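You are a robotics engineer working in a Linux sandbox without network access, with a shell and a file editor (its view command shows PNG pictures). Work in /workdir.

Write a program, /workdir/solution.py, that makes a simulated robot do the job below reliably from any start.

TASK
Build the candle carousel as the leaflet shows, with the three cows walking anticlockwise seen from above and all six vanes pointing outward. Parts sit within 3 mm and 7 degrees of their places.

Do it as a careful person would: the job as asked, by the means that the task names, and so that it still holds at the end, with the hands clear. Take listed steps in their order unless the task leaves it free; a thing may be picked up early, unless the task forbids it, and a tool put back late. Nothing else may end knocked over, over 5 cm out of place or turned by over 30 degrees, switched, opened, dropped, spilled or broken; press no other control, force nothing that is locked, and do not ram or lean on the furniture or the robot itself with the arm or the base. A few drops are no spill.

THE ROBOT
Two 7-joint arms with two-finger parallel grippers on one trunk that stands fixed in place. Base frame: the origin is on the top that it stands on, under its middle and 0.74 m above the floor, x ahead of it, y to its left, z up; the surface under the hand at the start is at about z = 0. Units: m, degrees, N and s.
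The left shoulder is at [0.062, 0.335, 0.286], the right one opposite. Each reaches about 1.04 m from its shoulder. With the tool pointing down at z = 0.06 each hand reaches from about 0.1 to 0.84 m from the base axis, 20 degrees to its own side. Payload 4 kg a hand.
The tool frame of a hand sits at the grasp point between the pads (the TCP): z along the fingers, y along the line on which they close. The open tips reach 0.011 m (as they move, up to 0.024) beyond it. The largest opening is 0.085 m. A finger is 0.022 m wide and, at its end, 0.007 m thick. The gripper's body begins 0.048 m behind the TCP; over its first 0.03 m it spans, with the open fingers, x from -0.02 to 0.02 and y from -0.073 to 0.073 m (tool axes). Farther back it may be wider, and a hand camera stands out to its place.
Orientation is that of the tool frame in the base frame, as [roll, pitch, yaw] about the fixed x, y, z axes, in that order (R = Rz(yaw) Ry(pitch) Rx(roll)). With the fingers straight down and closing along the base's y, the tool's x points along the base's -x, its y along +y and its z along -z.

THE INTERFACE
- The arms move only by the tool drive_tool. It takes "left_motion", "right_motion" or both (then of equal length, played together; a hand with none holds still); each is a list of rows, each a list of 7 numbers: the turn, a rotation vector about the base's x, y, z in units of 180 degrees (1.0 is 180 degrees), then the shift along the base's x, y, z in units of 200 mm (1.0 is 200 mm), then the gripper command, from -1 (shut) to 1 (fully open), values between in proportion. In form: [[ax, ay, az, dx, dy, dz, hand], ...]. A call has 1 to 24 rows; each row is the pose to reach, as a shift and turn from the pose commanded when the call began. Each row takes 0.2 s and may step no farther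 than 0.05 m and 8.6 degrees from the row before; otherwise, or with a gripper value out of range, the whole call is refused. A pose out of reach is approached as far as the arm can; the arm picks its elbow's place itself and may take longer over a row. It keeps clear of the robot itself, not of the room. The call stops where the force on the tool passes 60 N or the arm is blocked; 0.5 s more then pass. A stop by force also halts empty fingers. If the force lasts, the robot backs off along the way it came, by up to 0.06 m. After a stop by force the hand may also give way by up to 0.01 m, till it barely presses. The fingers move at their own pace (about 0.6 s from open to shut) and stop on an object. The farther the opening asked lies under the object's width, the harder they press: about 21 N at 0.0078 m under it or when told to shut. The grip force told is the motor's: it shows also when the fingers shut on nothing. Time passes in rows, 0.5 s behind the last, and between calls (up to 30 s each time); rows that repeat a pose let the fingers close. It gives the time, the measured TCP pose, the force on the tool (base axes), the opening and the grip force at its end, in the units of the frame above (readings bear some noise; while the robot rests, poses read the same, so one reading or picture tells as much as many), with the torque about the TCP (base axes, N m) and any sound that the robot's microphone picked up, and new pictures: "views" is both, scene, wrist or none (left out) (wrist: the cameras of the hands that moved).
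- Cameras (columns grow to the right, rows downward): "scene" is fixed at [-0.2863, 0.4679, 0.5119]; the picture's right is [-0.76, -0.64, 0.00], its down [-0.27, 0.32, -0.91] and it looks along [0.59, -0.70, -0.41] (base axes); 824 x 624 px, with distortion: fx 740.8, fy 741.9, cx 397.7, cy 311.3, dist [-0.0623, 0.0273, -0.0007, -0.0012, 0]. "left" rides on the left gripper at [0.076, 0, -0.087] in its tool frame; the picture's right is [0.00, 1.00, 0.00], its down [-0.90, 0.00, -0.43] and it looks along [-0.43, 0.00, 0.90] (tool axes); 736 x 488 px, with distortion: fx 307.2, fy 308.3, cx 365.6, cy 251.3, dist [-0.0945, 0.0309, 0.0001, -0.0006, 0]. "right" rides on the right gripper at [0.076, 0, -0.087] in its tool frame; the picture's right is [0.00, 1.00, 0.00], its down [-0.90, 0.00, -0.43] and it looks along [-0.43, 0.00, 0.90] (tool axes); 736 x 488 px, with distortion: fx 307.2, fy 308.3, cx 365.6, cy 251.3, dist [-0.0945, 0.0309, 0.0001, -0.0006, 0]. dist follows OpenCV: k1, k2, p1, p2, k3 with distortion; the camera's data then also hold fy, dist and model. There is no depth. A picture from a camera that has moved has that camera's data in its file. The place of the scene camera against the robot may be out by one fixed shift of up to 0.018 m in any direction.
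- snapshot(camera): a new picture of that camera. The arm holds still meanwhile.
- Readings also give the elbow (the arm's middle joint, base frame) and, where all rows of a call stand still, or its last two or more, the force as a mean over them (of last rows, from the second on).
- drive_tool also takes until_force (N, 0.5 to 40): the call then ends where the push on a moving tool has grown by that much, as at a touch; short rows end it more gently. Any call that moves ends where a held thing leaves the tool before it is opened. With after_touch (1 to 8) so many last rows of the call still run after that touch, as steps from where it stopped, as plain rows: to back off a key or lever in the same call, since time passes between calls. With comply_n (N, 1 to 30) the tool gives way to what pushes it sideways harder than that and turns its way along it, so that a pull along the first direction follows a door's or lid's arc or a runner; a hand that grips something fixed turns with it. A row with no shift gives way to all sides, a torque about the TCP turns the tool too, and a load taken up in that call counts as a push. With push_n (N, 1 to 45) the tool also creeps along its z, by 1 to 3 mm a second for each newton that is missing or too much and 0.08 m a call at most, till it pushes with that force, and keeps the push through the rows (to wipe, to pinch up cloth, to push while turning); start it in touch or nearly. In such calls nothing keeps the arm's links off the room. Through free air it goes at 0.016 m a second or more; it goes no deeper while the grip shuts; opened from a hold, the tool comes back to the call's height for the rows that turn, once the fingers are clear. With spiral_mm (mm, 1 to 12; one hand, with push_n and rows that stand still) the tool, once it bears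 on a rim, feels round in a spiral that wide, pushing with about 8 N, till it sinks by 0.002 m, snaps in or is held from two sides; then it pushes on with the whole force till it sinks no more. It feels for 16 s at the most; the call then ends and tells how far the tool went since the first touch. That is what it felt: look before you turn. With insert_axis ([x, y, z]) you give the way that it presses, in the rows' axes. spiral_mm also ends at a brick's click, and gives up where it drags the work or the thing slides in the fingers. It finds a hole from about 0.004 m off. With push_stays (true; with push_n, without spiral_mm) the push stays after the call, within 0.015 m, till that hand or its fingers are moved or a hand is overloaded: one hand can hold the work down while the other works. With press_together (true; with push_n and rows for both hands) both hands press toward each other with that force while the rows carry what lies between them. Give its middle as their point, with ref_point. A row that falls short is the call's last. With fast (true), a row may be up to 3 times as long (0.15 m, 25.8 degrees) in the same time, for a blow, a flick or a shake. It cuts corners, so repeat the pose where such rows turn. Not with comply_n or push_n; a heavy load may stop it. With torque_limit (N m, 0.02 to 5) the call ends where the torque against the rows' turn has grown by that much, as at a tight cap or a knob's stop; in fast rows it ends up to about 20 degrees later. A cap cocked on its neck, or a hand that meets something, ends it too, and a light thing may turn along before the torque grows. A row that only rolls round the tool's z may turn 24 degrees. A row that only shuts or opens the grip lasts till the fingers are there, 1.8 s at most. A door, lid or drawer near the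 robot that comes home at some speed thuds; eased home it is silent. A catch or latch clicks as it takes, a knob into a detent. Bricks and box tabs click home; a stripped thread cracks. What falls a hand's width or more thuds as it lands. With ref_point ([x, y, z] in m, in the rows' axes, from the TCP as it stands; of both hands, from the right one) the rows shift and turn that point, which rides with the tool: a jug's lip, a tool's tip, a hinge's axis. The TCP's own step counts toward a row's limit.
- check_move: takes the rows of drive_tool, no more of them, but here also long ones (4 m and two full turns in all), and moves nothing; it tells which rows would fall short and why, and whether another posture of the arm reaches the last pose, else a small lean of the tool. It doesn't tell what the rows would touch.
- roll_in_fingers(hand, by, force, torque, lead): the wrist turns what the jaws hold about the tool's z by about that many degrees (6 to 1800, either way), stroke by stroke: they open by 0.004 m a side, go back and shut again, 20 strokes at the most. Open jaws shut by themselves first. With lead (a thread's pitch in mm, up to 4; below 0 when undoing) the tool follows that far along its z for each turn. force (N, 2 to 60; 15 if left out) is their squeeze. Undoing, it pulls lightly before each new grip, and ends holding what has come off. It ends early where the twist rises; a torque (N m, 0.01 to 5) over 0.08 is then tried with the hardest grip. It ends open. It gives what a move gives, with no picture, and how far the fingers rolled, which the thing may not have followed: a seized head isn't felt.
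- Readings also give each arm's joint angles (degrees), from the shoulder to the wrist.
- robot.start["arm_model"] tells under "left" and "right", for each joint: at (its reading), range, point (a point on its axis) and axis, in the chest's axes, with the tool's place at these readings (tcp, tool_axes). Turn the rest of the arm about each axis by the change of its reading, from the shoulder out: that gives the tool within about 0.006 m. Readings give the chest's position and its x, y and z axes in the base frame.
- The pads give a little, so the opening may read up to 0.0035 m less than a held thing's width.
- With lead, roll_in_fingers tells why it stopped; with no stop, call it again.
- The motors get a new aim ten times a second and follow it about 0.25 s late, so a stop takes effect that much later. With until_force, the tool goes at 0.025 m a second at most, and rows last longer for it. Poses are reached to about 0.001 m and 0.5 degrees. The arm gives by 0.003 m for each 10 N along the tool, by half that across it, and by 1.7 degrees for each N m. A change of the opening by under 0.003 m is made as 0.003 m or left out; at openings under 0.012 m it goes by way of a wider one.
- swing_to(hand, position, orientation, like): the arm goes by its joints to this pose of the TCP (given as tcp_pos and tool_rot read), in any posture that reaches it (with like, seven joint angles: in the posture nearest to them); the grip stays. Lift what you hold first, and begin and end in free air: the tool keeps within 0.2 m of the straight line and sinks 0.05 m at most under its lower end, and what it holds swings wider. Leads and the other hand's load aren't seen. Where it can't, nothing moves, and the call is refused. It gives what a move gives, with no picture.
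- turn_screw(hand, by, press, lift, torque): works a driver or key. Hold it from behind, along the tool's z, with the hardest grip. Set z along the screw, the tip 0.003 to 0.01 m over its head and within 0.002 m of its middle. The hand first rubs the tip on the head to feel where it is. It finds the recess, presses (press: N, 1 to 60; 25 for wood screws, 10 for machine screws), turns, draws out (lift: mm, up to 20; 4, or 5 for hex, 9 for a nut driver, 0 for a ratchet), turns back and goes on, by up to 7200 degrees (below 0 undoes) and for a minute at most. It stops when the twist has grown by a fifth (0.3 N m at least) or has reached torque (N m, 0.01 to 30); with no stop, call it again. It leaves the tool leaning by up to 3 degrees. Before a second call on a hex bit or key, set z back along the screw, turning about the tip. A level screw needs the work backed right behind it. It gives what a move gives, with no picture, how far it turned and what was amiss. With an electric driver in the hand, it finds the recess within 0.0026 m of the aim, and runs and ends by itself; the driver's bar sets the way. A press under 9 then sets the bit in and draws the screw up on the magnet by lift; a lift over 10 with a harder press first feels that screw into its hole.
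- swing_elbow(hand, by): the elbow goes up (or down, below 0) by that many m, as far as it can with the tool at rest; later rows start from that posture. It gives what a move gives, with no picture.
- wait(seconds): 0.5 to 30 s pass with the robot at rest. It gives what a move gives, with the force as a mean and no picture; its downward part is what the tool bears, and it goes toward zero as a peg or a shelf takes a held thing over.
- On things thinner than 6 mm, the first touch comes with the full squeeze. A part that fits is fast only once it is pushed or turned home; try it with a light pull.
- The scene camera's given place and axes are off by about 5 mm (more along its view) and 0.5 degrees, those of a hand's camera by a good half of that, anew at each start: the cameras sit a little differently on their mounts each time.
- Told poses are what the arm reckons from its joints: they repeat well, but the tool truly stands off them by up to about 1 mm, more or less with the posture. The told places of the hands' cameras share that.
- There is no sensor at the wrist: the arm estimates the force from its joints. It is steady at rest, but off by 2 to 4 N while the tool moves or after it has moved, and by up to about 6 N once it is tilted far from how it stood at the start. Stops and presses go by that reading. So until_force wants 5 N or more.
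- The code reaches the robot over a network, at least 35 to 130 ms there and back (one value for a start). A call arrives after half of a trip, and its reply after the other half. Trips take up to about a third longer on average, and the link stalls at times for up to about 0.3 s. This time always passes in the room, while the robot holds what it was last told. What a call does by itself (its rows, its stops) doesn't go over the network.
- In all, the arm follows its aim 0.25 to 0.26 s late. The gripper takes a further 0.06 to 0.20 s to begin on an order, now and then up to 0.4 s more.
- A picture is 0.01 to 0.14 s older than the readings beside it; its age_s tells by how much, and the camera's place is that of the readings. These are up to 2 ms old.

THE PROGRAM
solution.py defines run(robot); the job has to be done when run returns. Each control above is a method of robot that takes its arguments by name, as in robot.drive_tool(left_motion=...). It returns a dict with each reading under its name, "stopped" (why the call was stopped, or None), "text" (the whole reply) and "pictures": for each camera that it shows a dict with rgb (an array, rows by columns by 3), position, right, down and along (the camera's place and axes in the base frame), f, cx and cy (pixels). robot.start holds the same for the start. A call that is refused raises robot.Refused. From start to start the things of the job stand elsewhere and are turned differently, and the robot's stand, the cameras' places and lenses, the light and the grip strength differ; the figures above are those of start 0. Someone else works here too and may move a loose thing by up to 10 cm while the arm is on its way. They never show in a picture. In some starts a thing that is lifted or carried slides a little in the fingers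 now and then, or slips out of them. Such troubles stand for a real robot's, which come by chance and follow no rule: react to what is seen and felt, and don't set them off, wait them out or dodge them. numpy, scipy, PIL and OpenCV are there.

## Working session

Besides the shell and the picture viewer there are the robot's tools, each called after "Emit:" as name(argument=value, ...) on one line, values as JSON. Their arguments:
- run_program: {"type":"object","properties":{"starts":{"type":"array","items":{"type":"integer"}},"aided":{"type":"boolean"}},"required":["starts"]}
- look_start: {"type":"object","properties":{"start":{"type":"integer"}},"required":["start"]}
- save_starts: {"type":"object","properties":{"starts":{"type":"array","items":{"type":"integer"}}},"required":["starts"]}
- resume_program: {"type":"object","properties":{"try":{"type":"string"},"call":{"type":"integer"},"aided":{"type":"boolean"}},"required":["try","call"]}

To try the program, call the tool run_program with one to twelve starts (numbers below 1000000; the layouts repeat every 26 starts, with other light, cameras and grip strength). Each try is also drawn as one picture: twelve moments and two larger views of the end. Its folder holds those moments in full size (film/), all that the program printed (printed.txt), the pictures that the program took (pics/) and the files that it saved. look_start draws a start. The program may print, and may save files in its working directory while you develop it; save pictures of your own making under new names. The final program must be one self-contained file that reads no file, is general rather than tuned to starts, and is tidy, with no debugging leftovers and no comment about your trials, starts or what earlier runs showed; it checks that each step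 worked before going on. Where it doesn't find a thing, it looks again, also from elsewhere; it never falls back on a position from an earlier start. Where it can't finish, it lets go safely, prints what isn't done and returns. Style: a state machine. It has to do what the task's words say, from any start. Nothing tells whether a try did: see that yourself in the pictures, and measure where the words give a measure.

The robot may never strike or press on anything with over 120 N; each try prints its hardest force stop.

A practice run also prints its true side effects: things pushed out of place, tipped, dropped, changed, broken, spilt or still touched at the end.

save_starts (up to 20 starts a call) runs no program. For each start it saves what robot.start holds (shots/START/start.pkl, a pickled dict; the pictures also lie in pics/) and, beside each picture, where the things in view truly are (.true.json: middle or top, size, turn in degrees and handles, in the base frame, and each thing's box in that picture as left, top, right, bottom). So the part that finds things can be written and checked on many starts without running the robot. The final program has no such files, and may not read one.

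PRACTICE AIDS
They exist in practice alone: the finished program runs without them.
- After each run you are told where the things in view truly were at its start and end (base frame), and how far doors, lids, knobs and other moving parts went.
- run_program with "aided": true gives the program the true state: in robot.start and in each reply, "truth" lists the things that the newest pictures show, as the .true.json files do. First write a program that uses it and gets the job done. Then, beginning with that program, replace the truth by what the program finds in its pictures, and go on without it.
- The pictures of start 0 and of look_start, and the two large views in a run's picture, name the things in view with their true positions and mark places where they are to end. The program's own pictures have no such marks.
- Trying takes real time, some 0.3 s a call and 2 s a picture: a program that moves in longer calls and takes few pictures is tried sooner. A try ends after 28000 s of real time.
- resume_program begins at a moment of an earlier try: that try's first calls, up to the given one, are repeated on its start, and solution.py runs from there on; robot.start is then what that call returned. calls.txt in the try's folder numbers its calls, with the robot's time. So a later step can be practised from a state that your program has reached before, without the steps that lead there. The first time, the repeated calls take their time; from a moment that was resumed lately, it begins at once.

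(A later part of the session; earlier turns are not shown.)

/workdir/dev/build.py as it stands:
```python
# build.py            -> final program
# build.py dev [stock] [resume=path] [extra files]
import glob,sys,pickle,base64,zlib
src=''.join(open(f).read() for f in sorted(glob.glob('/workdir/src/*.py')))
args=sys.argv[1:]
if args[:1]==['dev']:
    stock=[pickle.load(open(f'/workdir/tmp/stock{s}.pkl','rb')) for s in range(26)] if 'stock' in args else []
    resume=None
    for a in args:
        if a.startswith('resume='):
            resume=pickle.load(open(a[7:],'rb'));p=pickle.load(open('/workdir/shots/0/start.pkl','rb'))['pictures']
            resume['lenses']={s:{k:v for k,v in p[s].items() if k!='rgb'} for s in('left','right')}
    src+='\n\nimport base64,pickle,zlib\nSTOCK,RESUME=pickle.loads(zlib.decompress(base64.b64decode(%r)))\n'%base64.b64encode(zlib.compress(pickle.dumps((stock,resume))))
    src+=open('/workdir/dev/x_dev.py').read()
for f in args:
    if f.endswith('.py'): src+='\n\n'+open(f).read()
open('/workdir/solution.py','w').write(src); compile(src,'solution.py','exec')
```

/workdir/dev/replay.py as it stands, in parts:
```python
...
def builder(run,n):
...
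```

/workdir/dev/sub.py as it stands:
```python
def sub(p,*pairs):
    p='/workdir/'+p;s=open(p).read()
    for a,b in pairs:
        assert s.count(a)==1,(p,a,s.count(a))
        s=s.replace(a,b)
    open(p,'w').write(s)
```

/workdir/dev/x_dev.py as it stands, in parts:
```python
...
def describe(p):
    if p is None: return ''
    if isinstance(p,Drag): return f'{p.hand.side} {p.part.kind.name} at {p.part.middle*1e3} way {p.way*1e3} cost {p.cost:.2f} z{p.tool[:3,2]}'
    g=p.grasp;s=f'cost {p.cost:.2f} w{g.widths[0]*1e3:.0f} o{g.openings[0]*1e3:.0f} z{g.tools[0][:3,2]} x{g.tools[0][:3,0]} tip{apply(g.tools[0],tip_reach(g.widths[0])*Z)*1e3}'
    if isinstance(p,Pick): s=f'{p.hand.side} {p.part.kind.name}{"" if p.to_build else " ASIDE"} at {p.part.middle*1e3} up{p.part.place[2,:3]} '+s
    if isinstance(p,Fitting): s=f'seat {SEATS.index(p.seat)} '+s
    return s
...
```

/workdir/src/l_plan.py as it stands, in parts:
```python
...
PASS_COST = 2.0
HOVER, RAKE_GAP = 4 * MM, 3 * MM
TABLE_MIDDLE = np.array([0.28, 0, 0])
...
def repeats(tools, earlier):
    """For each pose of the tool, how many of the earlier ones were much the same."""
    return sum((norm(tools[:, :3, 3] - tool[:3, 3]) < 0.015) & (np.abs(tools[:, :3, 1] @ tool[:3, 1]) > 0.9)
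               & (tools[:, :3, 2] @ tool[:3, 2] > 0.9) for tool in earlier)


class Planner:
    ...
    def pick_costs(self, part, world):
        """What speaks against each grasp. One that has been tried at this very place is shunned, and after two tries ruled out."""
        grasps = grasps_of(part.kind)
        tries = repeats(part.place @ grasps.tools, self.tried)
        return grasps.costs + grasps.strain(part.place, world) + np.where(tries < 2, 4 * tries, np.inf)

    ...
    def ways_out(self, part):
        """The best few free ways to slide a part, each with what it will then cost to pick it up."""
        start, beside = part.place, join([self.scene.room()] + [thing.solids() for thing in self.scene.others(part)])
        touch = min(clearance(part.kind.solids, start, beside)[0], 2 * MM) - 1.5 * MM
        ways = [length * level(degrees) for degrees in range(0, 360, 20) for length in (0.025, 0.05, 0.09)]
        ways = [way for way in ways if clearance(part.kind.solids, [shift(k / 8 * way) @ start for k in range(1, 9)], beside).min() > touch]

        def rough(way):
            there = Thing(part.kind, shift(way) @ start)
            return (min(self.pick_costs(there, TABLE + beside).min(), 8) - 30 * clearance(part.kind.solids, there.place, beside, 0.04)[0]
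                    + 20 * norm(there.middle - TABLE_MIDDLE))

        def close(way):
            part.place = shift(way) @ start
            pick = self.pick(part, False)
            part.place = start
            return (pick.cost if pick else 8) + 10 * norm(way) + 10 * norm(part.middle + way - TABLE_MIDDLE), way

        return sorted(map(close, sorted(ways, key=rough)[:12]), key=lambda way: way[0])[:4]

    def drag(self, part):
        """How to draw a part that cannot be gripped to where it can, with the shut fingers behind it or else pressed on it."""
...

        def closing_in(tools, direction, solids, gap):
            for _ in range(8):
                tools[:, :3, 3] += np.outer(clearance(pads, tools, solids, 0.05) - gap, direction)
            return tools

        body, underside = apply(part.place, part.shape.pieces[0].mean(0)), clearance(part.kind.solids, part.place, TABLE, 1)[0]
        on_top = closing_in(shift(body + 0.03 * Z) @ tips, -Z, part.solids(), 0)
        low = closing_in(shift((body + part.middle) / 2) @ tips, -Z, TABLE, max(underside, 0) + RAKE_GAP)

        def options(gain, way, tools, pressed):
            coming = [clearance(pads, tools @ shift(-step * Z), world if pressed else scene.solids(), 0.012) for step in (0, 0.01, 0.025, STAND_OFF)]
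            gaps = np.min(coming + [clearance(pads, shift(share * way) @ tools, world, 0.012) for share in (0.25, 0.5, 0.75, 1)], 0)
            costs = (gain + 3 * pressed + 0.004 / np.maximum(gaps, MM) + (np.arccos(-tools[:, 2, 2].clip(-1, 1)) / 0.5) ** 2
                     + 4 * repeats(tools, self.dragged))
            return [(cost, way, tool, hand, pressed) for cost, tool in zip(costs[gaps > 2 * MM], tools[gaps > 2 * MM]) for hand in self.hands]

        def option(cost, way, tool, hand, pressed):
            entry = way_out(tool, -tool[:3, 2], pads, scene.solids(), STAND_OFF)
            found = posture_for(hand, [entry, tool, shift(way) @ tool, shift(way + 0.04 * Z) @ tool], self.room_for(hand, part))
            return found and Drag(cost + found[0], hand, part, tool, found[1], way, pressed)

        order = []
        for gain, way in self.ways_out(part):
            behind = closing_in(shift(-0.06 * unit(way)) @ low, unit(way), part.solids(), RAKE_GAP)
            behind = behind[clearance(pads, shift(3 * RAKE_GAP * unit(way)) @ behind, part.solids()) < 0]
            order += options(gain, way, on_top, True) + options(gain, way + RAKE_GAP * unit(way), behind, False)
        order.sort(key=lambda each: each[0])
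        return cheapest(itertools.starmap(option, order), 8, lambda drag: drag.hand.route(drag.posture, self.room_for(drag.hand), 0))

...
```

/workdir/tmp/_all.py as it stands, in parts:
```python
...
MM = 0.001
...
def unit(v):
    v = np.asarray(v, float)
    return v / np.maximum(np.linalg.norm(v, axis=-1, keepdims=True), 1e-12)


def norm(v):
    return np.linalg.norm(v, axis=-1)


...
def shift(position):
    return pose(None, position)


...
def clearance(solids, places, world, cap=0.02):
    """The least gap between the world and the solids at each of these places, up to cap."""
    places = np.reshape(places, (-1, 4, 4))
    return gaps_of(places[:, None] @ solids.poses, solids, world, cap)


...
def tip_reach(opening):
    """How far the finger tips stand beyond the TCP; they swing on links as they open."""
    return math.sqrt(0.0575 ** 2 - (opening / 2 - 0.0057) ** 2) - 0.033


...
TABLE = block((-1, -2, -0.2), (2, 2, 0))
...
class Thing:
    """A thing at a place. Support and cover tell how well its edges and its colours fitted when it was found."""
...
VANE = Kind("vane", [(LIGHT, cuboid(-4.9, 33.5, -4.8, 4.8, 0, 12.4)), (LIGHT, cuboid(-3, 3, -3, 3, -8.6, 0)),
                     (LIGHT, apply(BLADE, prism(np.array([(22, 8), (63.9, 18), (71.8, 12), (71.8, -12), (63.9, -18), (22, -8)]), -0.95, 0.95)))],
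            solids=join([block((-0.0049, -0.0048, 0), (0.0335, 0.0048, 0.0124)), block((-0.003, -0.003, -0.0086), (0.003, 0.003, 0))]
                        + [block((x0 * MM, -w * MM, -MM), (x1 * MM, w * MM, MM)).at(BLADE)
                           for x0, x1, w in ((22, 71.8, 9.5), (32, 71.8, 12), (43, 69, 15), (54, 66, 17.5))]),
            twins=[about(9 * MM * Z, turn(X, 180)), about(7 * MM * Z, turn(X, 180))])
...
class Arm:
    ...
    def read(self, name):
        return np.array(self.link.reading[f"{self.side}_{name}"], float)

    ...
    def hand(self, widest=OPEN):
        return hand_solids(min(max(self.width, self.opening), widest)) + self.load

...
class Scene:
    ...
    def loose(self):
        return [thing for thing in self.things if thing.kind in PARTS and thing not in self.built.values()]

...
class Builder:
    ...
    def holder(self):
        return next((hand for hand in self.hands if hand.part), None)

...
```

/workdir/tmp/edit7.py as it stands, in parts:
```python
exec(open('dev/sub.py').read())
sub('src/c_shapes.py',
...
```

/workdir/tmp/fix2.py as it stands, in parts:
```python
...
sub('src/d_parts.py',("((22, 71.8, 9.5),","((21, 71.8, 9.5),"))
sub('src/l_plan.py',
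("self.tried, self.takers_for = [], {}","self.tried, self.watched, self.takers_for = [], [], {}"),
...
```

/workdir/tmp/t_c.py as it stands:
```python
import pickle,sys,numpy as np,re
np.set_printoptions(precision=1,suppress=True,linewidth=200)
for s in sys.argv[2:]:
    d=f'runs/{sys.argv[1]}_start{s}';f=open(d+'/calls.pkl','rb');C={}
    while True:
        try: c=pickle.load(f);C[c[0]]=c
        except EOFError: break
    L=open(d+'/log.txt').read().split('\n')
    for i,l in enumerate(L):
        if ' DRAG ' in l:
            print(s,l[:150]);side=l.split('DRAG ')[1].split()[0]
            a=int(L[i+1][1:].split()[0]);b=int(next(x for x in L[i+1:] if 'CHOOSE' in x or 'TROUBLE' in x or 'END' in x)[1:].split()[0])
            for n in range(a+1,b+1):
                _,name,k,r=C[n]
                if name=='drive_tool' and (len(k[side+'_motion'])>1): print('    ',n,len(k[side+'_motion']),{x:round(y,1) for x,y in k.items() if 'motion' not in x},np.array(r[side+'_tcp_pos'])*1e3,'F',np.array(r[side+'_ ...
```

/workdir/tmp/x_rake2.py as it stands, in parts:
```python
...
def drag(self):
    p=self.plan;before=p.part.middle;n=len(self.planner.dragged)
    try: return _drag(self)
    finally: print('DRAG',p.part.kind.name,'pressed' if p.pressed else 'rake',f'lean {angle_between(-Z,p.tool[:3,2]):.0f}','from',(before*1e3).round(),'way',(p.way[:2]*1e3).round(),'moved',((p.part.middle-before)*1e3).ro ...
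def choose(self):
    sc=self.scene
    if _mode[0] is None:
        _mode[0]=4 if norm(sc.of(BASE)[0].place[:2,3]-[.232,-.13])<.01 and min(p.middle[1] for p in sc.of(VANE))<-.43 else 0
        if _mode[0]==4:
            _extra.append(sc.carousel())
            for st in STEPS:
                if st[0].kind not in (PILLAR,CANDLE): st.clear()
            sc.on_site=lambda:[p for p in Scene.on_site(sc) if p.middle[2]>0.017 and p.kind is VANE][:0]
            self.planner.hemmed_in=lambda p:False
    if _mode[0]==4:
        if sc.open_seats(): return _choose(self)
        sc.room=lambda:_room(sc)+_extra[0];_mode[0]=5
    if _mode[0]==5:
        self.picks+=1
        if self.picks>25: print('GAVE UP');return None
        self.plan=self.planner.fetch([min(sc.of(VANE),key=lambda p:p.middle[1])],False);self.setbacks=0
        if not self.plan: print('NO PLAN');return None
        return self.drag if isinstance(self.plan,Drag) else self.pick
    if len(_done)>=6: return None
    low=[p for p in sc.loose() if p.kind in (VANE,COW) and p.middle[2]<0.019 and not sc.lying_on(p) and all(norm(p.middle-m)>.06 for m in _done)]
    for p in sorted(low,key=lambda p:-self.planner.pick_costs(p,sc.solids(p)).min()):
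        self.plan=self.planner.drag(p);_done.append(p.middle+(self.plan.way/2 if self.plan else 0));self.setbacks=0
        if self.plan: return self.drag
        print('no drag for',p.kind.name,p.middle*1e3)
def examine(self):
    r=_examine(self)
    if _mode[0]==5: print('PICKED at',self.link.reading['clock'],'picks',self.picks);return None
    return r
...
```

```bash
cd /workdir && sed -i "s/if name=='drive_tool' and (len(k\[side+'_motion'\])>1)/if name=='drive_tool' and side+'_motion' in k and n>a/; s/a=int(L\[i+1\]\[1:\].split()\[0\]);b=int(next(x for x in L\[i+1:\] if 'CHOOSE' in x or 'TROUBLE' in x or 'END' in x)/a=int(L[i+1][1:].split()[0]);b=int(next(x for x in L[i+2:] if 'sight' in x or 'TROUBLE' in x or 'END' in x)/" tmp/t_c.py && python3 tmp/t_c.py 024 27 119 87 125 | grep -v " 1 {} " | cut -c1-150; python3 tmp/t_c.py 024 119 | sed -n 1,14p | cut -c1-150
```

```text
27 [51 127s 303r] DRAG left vane at [ 222.02 -158.88   10.33] way [-49.8   18.13   0.  ] cost 4.82 z[-0. -0. -1.]
     55 1 {'until_force': 8} [ 265.9 -183.1   77.2] F [0.  1.4 0.3] 
     56 10 {'until_force': 8} [ 265.7 -182.5   31. ] F [-0.2  0.1 -0.6] 
     61 14 {'until_force': 12} [ 215.5 -164.5   27.3] F [ 1.4  0.6 -1.3] 
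     62 5 {} [ 216.2 -164.9   77.6] F [ 0.7 -0.3 -0.9] 
27 [63 173s 353r] DRAG left vane at [375.73 -36.1    8.04] way [ 4.34 24.62  0.  ] cost 7.58 z[-0. -0. -1.]
     66 1 {'until_force': 8} [374.8 -54.9  93.9] F [ 0.5 -0.4 -0.2] 
     67 10 {'until_force': 8} [374.3 -54.8  48.1] F [-0.5  0.1  0.2] 
     74 7 {'until_force': 12, 'push_n': 6.2} [379.5 -30.8  39.1] F [ 1.8 -1.5  4.5] 
     75 5 {} [378.2 -30.2  87.4] F [-0.4 -0.3 -0.5] 
27 [76 191s 384r] DRAG right vane at [158.54 182.43  10.76] way [ 26.5 -45.9   0. ] cost 5.30 z[ 0.22  0.22 -0.95]
     84 1 {'until_force': 8} [118.2 197.8  78.2] F [ 0.3 -1.5  0.7] 
     85 10 {'until_force': 8} [129.1 209.2  34. ] F [-0.6 -0.5  0.9] 
     90 14 {'until_force': 12} [154.9 164.3  32.3] F [-0.8  0.2  3.1] 
     91 5 {} [145.1 152.1  78.2] F [1.3 0.3 0. ] 
27 [92 223s 435r] DRAG left vane at [475.29 221.34  17.23] way [ -8.68 -49.24   0.  ] cost 7.37 z[ 0. -0. -1.]
     99 1 {'until_force': 8} [461.9 233.7 100.6] F [ 0.5  0.4 -0.7] 
     100 10 {'until_force': 8} [461.8 233.8  54.5] F [-0.1  0.1  0.1] 
     108 13 {'until_force': 12, 'push_n': 6.1} [459.8 221.1  48.1] F [ 0.8 -0.3  1. ] stopped in row 5 (left h
     109 5 {} [460.  220.6  98.3] F [ 0.2  0.1 -0.7] 
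27 [110 253s 482r] DRAG left cow at [ 337.1  -181.88   16.23] way [28.  0.  0.] cost 4.74 z[ 0. -0. -1.]
     114 1 {'until_force': 8} [ 295.5 -187.1   76.9] F [ 1.5 -0.3  0.2] 
     115 10 {'until_force': 8} [ 295.4 -186.1   38.4] F [ 0.6  0.5 -1.1] stopped in row 10 (left 
     116 2 {'until_force': 8} [ 295.9 -185.6   36.3] F [ 0.6  0.4 -0.8] stopped in row 2 (left h
119 [50 123s 332r] DRAG left vane at [376.53 182.26   7.63] way [ 4.34 24.62  0.  ] cost 6.76 z[ 0. -0. -1.]
     54 1 {'until_force': 8} [374.9 163.3  98.3] F [-0.5 -0.3 -0.7] 
     55 10 {'until_force': 8} [375.4 163.5  52.5] F [-0.6 -0.4  1.4] 
     63 7 {'until_force': 12, 'push_n': 7.4} [379.8 187.9  40.6] F [-1.9 -2.3  3.5] 
     64 5 {} [379.2 188.4  89.4] F [-1.6 -0.4 -0.3] 
119 [65 170s 385r] DRAG left vane at [483.72 241.2    8.21] way [-14.   -24.25   0.  ] cost 6.23 z[ 0. -0. -1.]
     68 5 {'until_force': 8} [509.4 290.2  77.3] F [0.5 0.1 1.3] 
     69 10 {'until_force': 8} [509.7 289.6  31.4] F [-0.8 -0.3  1.6] 
     74 8 {'until_force': 12} [495.8 265.   28.3] F [0.1 0.4 1.6] 
     75 5 {} [495.3 265.4  78. ] F [-1.6 -0.9 -0.9] 
119 [76 192s 421r] DRAG left vane at [ 368.36 -117.41   11.25] way [ -4.34 -24.62   0.  ] cost 5.94 z[ 0. -0. -1.]
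     80 1 {'until_force': 8} [ 363.9 -135.2   97.9] F [-1.3  0.3  0.3] 
     81 10 {'until_force': 8} [ 363.2 -135.7   51.2] F [-1.4 -1.1  0.9] 
     88 7 {'until_force': 12, 'push_n': 6.9} [ 360.1 -159.9   46.5] F [0.2 3.3 4.7] 
     89 5 {} [ 358.5 -160.4   94.5] F [-0.5 -0.3  0.1] 
119 [90 214s 462r] DRAG left vane at [ 163.18 -126.58   10.73] way [14.   24.25  0.  ] cost 4.09 z[-0. -0. -1.]
     93 1 {'until_force': 8} [ 147.4 -139.8   78.1] F [-0.4  0.3  0.5] 
     94 10 {'until_force': 8} [ 147.3 -140.    32.3] F [-0.7 -0.5  0.5] 
     99 8 {'until_force': 12} [ 161.2 -115.8   28.1] F [-2.1 -1.   0.1] 
     100 5 {} [ 161.2 -116.4   78.2] F [-0.5  0.4 -0.4] 
87 [51 127s 308r] DRAG left vane at [ 379.43 -111.45   11.17] way [ -4.86 -27.57   0.  ] cost 6.16 z[-0.  0. -1.]
     55 1 {'until_force': 8} [388.9 -58.3  77.2] F [1.1 1.4 0.1] 
     56 10 {'until_force': 8} [388.3 -59.   42.2] F [0.  1.1 0.9] stopped in row 10 (left 
     57 3 {'until_force': 8} [388.4 -59.   42.2] F [0.4 1.3 1. ] stopped in row 3 (left h
87 [110 289s 503r] DRAG right vane at [172.27 175.52   8.57] way [28.  0.  0.] cost 5.79 z[ 0. -0. -1.]
     117 1 {'until_force': 8} [116. 178.  77.] F [ 0.3  1.4 -0.2] 
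     118 10 {'until_force': 8} [115.4 177.5  31.5] F [-0.9  0.  -0.6] 
     123 7 {'until_force': 12} [144.6 177.4  27.4] F [-1.4  1.8  0.7] 
     124 5 {} [144.2 177.3  78. ] F [-0.4  0.3  0.4] 
87 [125 324s 550r] DRAG left vane at [ 185.5  -264.66    9.16] way [16.15 91.59  0.  ] cost 6.25 z[-0.   -0.31 -0.95]
     132 1 {'until_force': 8} [ 190.7 -265.8   76.1] F [1.2 1.3 1. ] 
     133 10 {'until_force': 8} [ 190.9 -281.3   32.2] F [0.5 1.3 0.2] 
     138 24 {'until_force': 12} [ 206.7 -189.6   28.5] F [ 0.  -1.2 -0.1] 
     139 5 {} [ 207.2 -173.2   75.4] F [ 0.7 -1.3  1.9] 
87 [194 478s 721r] DRAG left vane at [425.72 257.52  10.93] way [-46.5  -80.54   0.  ] cost 5.34 z[ 0. -0. -1.]
     199 7 {'until_force': 8} [450.4 306.4  77.8] F [-0.1  0.9  0.4] 
     200 10 {'until_force': 8} [449.9 306.   31.6] F [0.5 1.3 2.2] 
     205 24 {'until_force': 12} [404.  226.2  28.5] F [0.8 3.3 2.4] 
     206 5 {} [403.6 225.3  77.9] F [-0.1  1.1  0.4] 
125 [52 125s 315r] DRAG left vane at [ 361.7  -154.99    8.8 ] way [-14.   -24.25   0.  ] cost 7.00 z[ 0.   -0.53 -0.85]
     57 1 {'until_force': 8} [388.2 -77.7  71.6] F [ 1.5  0.  -1.4] 
     58 10 {'until_force': 8} [387.9 -98.5  43.4] F [ 2.1 -1.4  1.9] stopped in row 10 (left 
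     59 3 {'until_force': 8} [388.1 -98.2  43.5] F [ 1.7 -1.1  1.1] stopped in row 2 (left h
125 [114 293s 512r] DRAG left vane at [382.42 239.88   9.14] way [ 14.   -24.25   0.  ] cost 6.24 z[-0. -0. -1.]
     119 1 {'until_force': 8} [376.5 262.6  78.1] F [1.1 0.2 1. ] 
     120 10 {'until_force': 8} [376.6 262.6  32.2] F [ 0.8  0.8 -0.4] 
     125 8 {'until_force': 12} [390.4 238.1  27.9] F [2.4 0.6 1.3] 
     126 5 {} [390.3 239.1  78.2] F [ 2.8 -0.1  0.3] 
125 [127 326s 555r] DRAG left vane at [ 183.57 -191.64   10.64] way [-14.    24.25   0.  ] cost 4.84 z[-0. -0. -1.]
     131 1 {'until_force': 8} [ 205.5 -213.9   77.3] F [ 4.  -0.7  0.1] 
     132 10 {'until_force': 8} [ 205.8 -214.7   31.6] F [ 0.5 -0.3  0.2] 
     137 7 {'until_force': 12} [ 191.5 -190.2   27.7] F [ 1.6 -0.9  2.9] 
     138 5 {} [ 191.4 -189.8   78.4] F [ 1.4  0.3 -0.5] 
125 [139 350s 588r] DRAG left vane at [483.   233.29  10.88] way [-26.31  -9.58   0.  ] cost 5.57 z[-0. -0. -1.]
     143 1 {'until_force': 8} [502.2 231.   77.6] F [ 2.2 -0.2 -0.4] 
     144 10 {'until_force': 8} [501.9 230.9  31.7] F [0.  0.8 1.2] 
     149 8 {'until_force': 12} [475.7 221.6  27.9] F [2.3 0.8 0.3] 
     150 5 {} [475.7 221.4  78. ] F [-0.8  0.1 -0.2] 
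125 [151 373s 619r] DRAG left vane at [331.49  -2.85  15.65] way [-40.6   34.07   0.  ] cost 3.26 z[-0. -0. -1.]
     154 1 {'until_force': 8} [365.7 -24.1  77.8] F [ 0.1 -0.8  0.6] 
     155 10 {'until_force': 8} [365.9 -24.   31.9] F [ 0.7 -0.6  1.7] 
     160 14 {'until_force': 12} [325.5   9.7  28.3] F [ 3.  -0.2  0. ] 
     161 5 {} [325.3  10.   78.5] F [ 2.5 -0.2  0.5] 
119 [50 123s 332r] DRAG left vane at [376.53 182.26   7.63] way [ 4.34 24.62  0.  ] cost 6.76 z[ 0. -0. -1.]
     54 1 {'until_force': 8} [374.9 163.3  98.3] F [-0.5 -0.3 -0.7] 
     55 10 {'until_force': 8} [375.4 163.5  52.5] F [-0.6 -0.4  1.4] 
     56 1 {} [375.5 163.4  51.4] F [-1.  -0.8  1.2] 
     57 1 {} [375.5 163.3  49.1] F [-1.4 -0.9  1.2] 
     58 1 {} [375.5 163.5  48. ] F [-0.7 -1.4  0.9] 
     59 1 {} [375.4 163.5  46.9] F [-0.3 -1.4  0.6] 
     60 1 {} [375.3 163.6  45.7] F [-0.1 -1.2  0.5] 
     61 1 {} [375.4 163.4  45.4] F [-0.6 -1.7  2.2] 
     62 1 {} [375.4 163.5  45.2] F [-1.  -1.1  5.5] 
     63 7 {'until_force': 12, 'push_n': 7.4} [379.8 187.9  40.6] F [-1.9 -2.3  3.5] 
     64 5 {} [379.2 188.4  89.4] F [-1.6 -0.4 -0.3] 
119 [65 170s 385r] DRAG left vane at [483.72 241.2    8.21] way [-14.   -24.25   0.  ] cost 6.23 z[ 0. -0. -1.]
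     68 5 {'until_force': 8} [509.4 290.2  77.3] F [0.5 0.1 1.3] 
```

```bash
cd /workdir && python3 - <<'E'
exec(open('dev/sub.py').read())
sub('src/l_plan.py',
('''        """The best few free ways to slide a part, each with what it will then cost to pick it up."""''',
 '''        """The best few free ways to slide a part, each with what it will then cost to pick it up, also if it stays behind."""'''),
('''        def rough(way):
            there = Thing(part.kind, shift(way) @ start)
            return (min(self.pick_costs(there, TABLE + beside).min(), 8) - 30 * clearance(part.kind.solids, there.place, beside, 0.04)[0]
                    + 20 * norm(there.middle - TABLE_MIDDLE))

        def close(way):
            part.place = shift(way) @ start
            pick = self.pick(part, False)
            part.place = start
            return (pick.cost if pick else 8) + 10 * norm(way) + 10 * norm(part.middle + way - TABLE_MIDDLE), way

        return sorted(map(close, sorted(ways, key=rough)[:12]), key=lambda way: way[0])[:4]
''','''        def remoteness(spot):
            return 10 * norm(spot - TABLE_MIDDLE) + 50 * sum(max(0.22 - norm((spot - hand.kin.shoulder)[:2]), 0) for hand in self.hands)

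        def rough(way):
            there = Thing(part.kind, shift(way) @ start)
            return (min(self.pick_costs(there, TABLE + beside).min(), 8) - 30 * clearance(part.kind.solids, there.place, beside, 0.04)[0]
                    + remoteness(there.middle))

        def pick_cost(way):
            part.place = shift(way) @ start
            pick = self.pick(part, False)
            part.place = start
            return min(pick.cost, 10) if pick else 10

        def close(way):
            return (pick_cost(way) + pick_cost(0.6 * way)) / 2 + 10 * norm(way) + remoteness(part.middle + way), way

        return sorted(map(close, sorted(ways, key=rough)[:16]), key=lambda way: way[0])[:5]
'''),
('HOVER, RAKE_GAP = 4 * MM, 3 * MM','HOVER, RAKE_GAP = 4 * MM, 5 * MM'),
('TABLE, max(underside, 0) + RAKE_GAP)','TABLE, max(underside, 0) + 3 * MM)'),
('''            costs = (gain + 3 * pressed + 0.004 / np.maximum(gaps, MM) + (np.arccos(-tools[:, 2, 2].clip(-1, 1)) / 0.5) ** 2
                     + 4 * repeats(tools, self.dragged))
''','''            off_middle = norm((tools[:, :3, 3] + tip_reach(0) * tools[:, :3, 2] - part.middle)[:, :2])
            costs = (gain + 0.004 / np.maximum(gaps, MM) + (np.arccos(-tools[:, 2, 2].clip(-1, 1)) / 0.5) ** 2
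                     + (4 if pressed else 40 * off_middle) + 4 * repeats(tools, self.dragged))
'''),
('shift(3 * RAKE_GAP * unit(way))','shift(2.5 * RAKE_GAP * unit(way))'),
('closing_in(shift(-0.06 * unit(way))','closing_in(shift(-0.07 * unit(way))'))
E
cat > tmp/t_d.py <<'E'
exec(open('/workdir/dev/replay.py').read())
import time
for run,n in [('020_start108',1193),('018_start56',1130),('024_start4',243),('024_start4',260),('024_start134',280),('020_start125',77),('019_start86',51),('019_start94',73),('020_start119',1071),('020_start122',272),('020_start122',1171),('019_start87',1441)]:
    b=builder(run,n);sc=b.scene
    l=[l for l in open(f'runs/{run}/log.txt') if l.startswith(f'[{n} ') and 'DRAG' in l][0];at=np.array(l.split(' at [')[1].split(']')[0].split(),float)/1e3
    part=min(sc.loose(),key=lambda p:norm(p.middle-at))
    t=time.time();W=b.planner.ways_out(part);print(run,n,[(round(float(g),1),*(w[:2]*1e3).round().astype(int).tolist()) for g,w in W],f'{time.time()-t:.0f}s')
    b.planner.ways_out=lambda p:W
    d=b.planner.drag(part);print('   ',describe(d),d and d.pressed,flush=True)
E
export OPENBLAS_NUM_THREADS=1; timeout 560 python3 tmp/t_d.py
```

```text
Traceback (most recent call last):
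  File "/workdir/tmp/t_d.py", line 5, in <module>
    l=[l for l in open(f'runs/{run}/log.txt') if l.startswith(f'[{n} ') and 'DRAG' in l][0];at=np.array(l.split(' at [')[1].split(']')[0].split(),float)/1e3
                  ~~~~^^^^^^^^^^^^^^^^^^^^^^^
FileNotFoundError: [Errno 2] No such file or directory: 'runs/020_start108/log.txt'
```

```bash
cd /workdir && sed -i "s#open(f'runs/#open(f'/workdir/runs/#" tmp/t_d.py && export OPENBLAS_NUM_THREADS=1; timeout 560 python3 tmp/t_d.py
```

```text
020_start108 1193 [(10.2, 90, 0), (10.5, 47, 17), (11.7, 19, 16), (12.4, 50, 0), (12.6, 13, 22)] 14s
    left vane at [ 213.04 -443.61    7.34] way [95.  0.  0.] cost 15.26 z[-0.37 -0.37 -0.85] False
018_start56 1130 [(14.8, 47, 17), (15.0, 50, 0), (15.1, 85, 31), (15.2, 23, -9), (15.3, 25, 0)] 7s
    left vane at [ 212.98 -446.37    3.84] way [51.68 18.81  0.  ] cost 19.31 z[-0.37 -0.37 -0.85] FalseTraceback (most recent call last):
  File "/workdir/tmp/t_d.py", line 4, in <module>
    b=builder(run,n);sc=b.scene
  File "<string>", line 5, in builder
FileNotFoundError: [Errno 2] No such file or directory: '/workdir/runs/024_start4/state0243.pkl'
```

```bash
cd /workdir && sed -i "s#('020_start108',1193),('018_start56',1130),('024_start4',243),('024_start4',260),('024_start134',280),##" tmp/t_d.py && export OPENBLAS_NUM_THREADS=1; timeout 560 python3 tmp/t_d.py
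```

```text
020_start125 77 [(3.7, -19, -16), (3.9, -13, -22), (3.9, -23, -9)] 3s
    left vane at [ 361.55 -154.95    8.97] way [-19.15 -16.07   0.  ] cost 8.14 z[ 0.  0. -1.] True
019_start86 51 [(2.8, -23, -9), (2.9, -19, -16), (2.9, -25, 0), (2.9, -23, 9), (3.0, -50, 0)] 14s
    left vane at [374.66  54.08   7.62] way [-23.49  -8.55   0.  ] cost 7.46 z[-0.  0. -1.] True
019_start94 73 [(4.4, 4, -25), (4.7, -9, -49), (5.1, -4, -25), (8.8, -13, -22), (11.0, -25, -43)] 6s
    left vane at [ 383.39 -119.33   18.55] way [ -9.55 -54.16   0.  ] cost 7.88 z[ 0. -0. -1.] False
020_start119 1071 [(3.8, -16, 89), (4.3, -45, 78), (4.6, -9, 49), (5.3, -25, 43), (5.9, -69, 58)] 25s
    left vane at [ 165.48 -207.59   11.18] way [-16.5   93.56   0.  ] cost 6.34 z[ 0.22 -0.22 -0.95] False
020_start122 272 [(6.1, -38, 32), (6.1, -50, 0), (6.2, -25, 0), (6.4, -9, 49), (6.6, -23, -9)] 9s
    right cow at [ 558.24 -378.29    8.22] way [-30.   0.   0.] cost 9.61 z[ 0.22 -0.22 -0.95] False
020_start122 1171 [(4.9, 16, 89), (5.1, 13, 22), (5.2, 9, 49), (5.2, 13, -22), (5.5, 9, -49)] 4s
    right vane at [471.57  47.59  12.21] way [15.63 88.63  0.  ] cost 9.63 z[ 0. -0. -1.] True
019_start87 1441 [(4.0, -25, -43), (4.0, -13, -22), (4.2, -9, -49), (4.8, -4, -25)] 4s
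    right vane at [ 379.54 -111.39   12.8 ] way [-25.  -43.3   0. ] cost 8.81 z[-0.22  0.22 -0.95] True
```

```bash
cd /workdir && python3 - <<'E'
s=open('tmp/x_rake2.py').read()
a=s.index('    if len(_done)>=6');b=s.index('def examine')
s=s[:a]+'''    if self.picks>=12: print('12 picks, drags',len(_done));return None
    return _choose(self)
'''+s[b:]
s=s.replace("p=self.plan;before=p.part.middle;","p=self.plan;_done.append(p.part.middle);before=p.part.middle;")
s=s.replace("    if _mode[0]==5: print('PICKED","    if _mode[0]==5 or _done and self.holder.part.kind is VANE and norm((self.holder.part.middle-_done[-1])[:2])<.05: print('PICKED")
open('tmp/x_rake3.py','w').write(s)
E
python3 dev/build.py dev tmp/x_rake3.py
```

```text
(no output)
```

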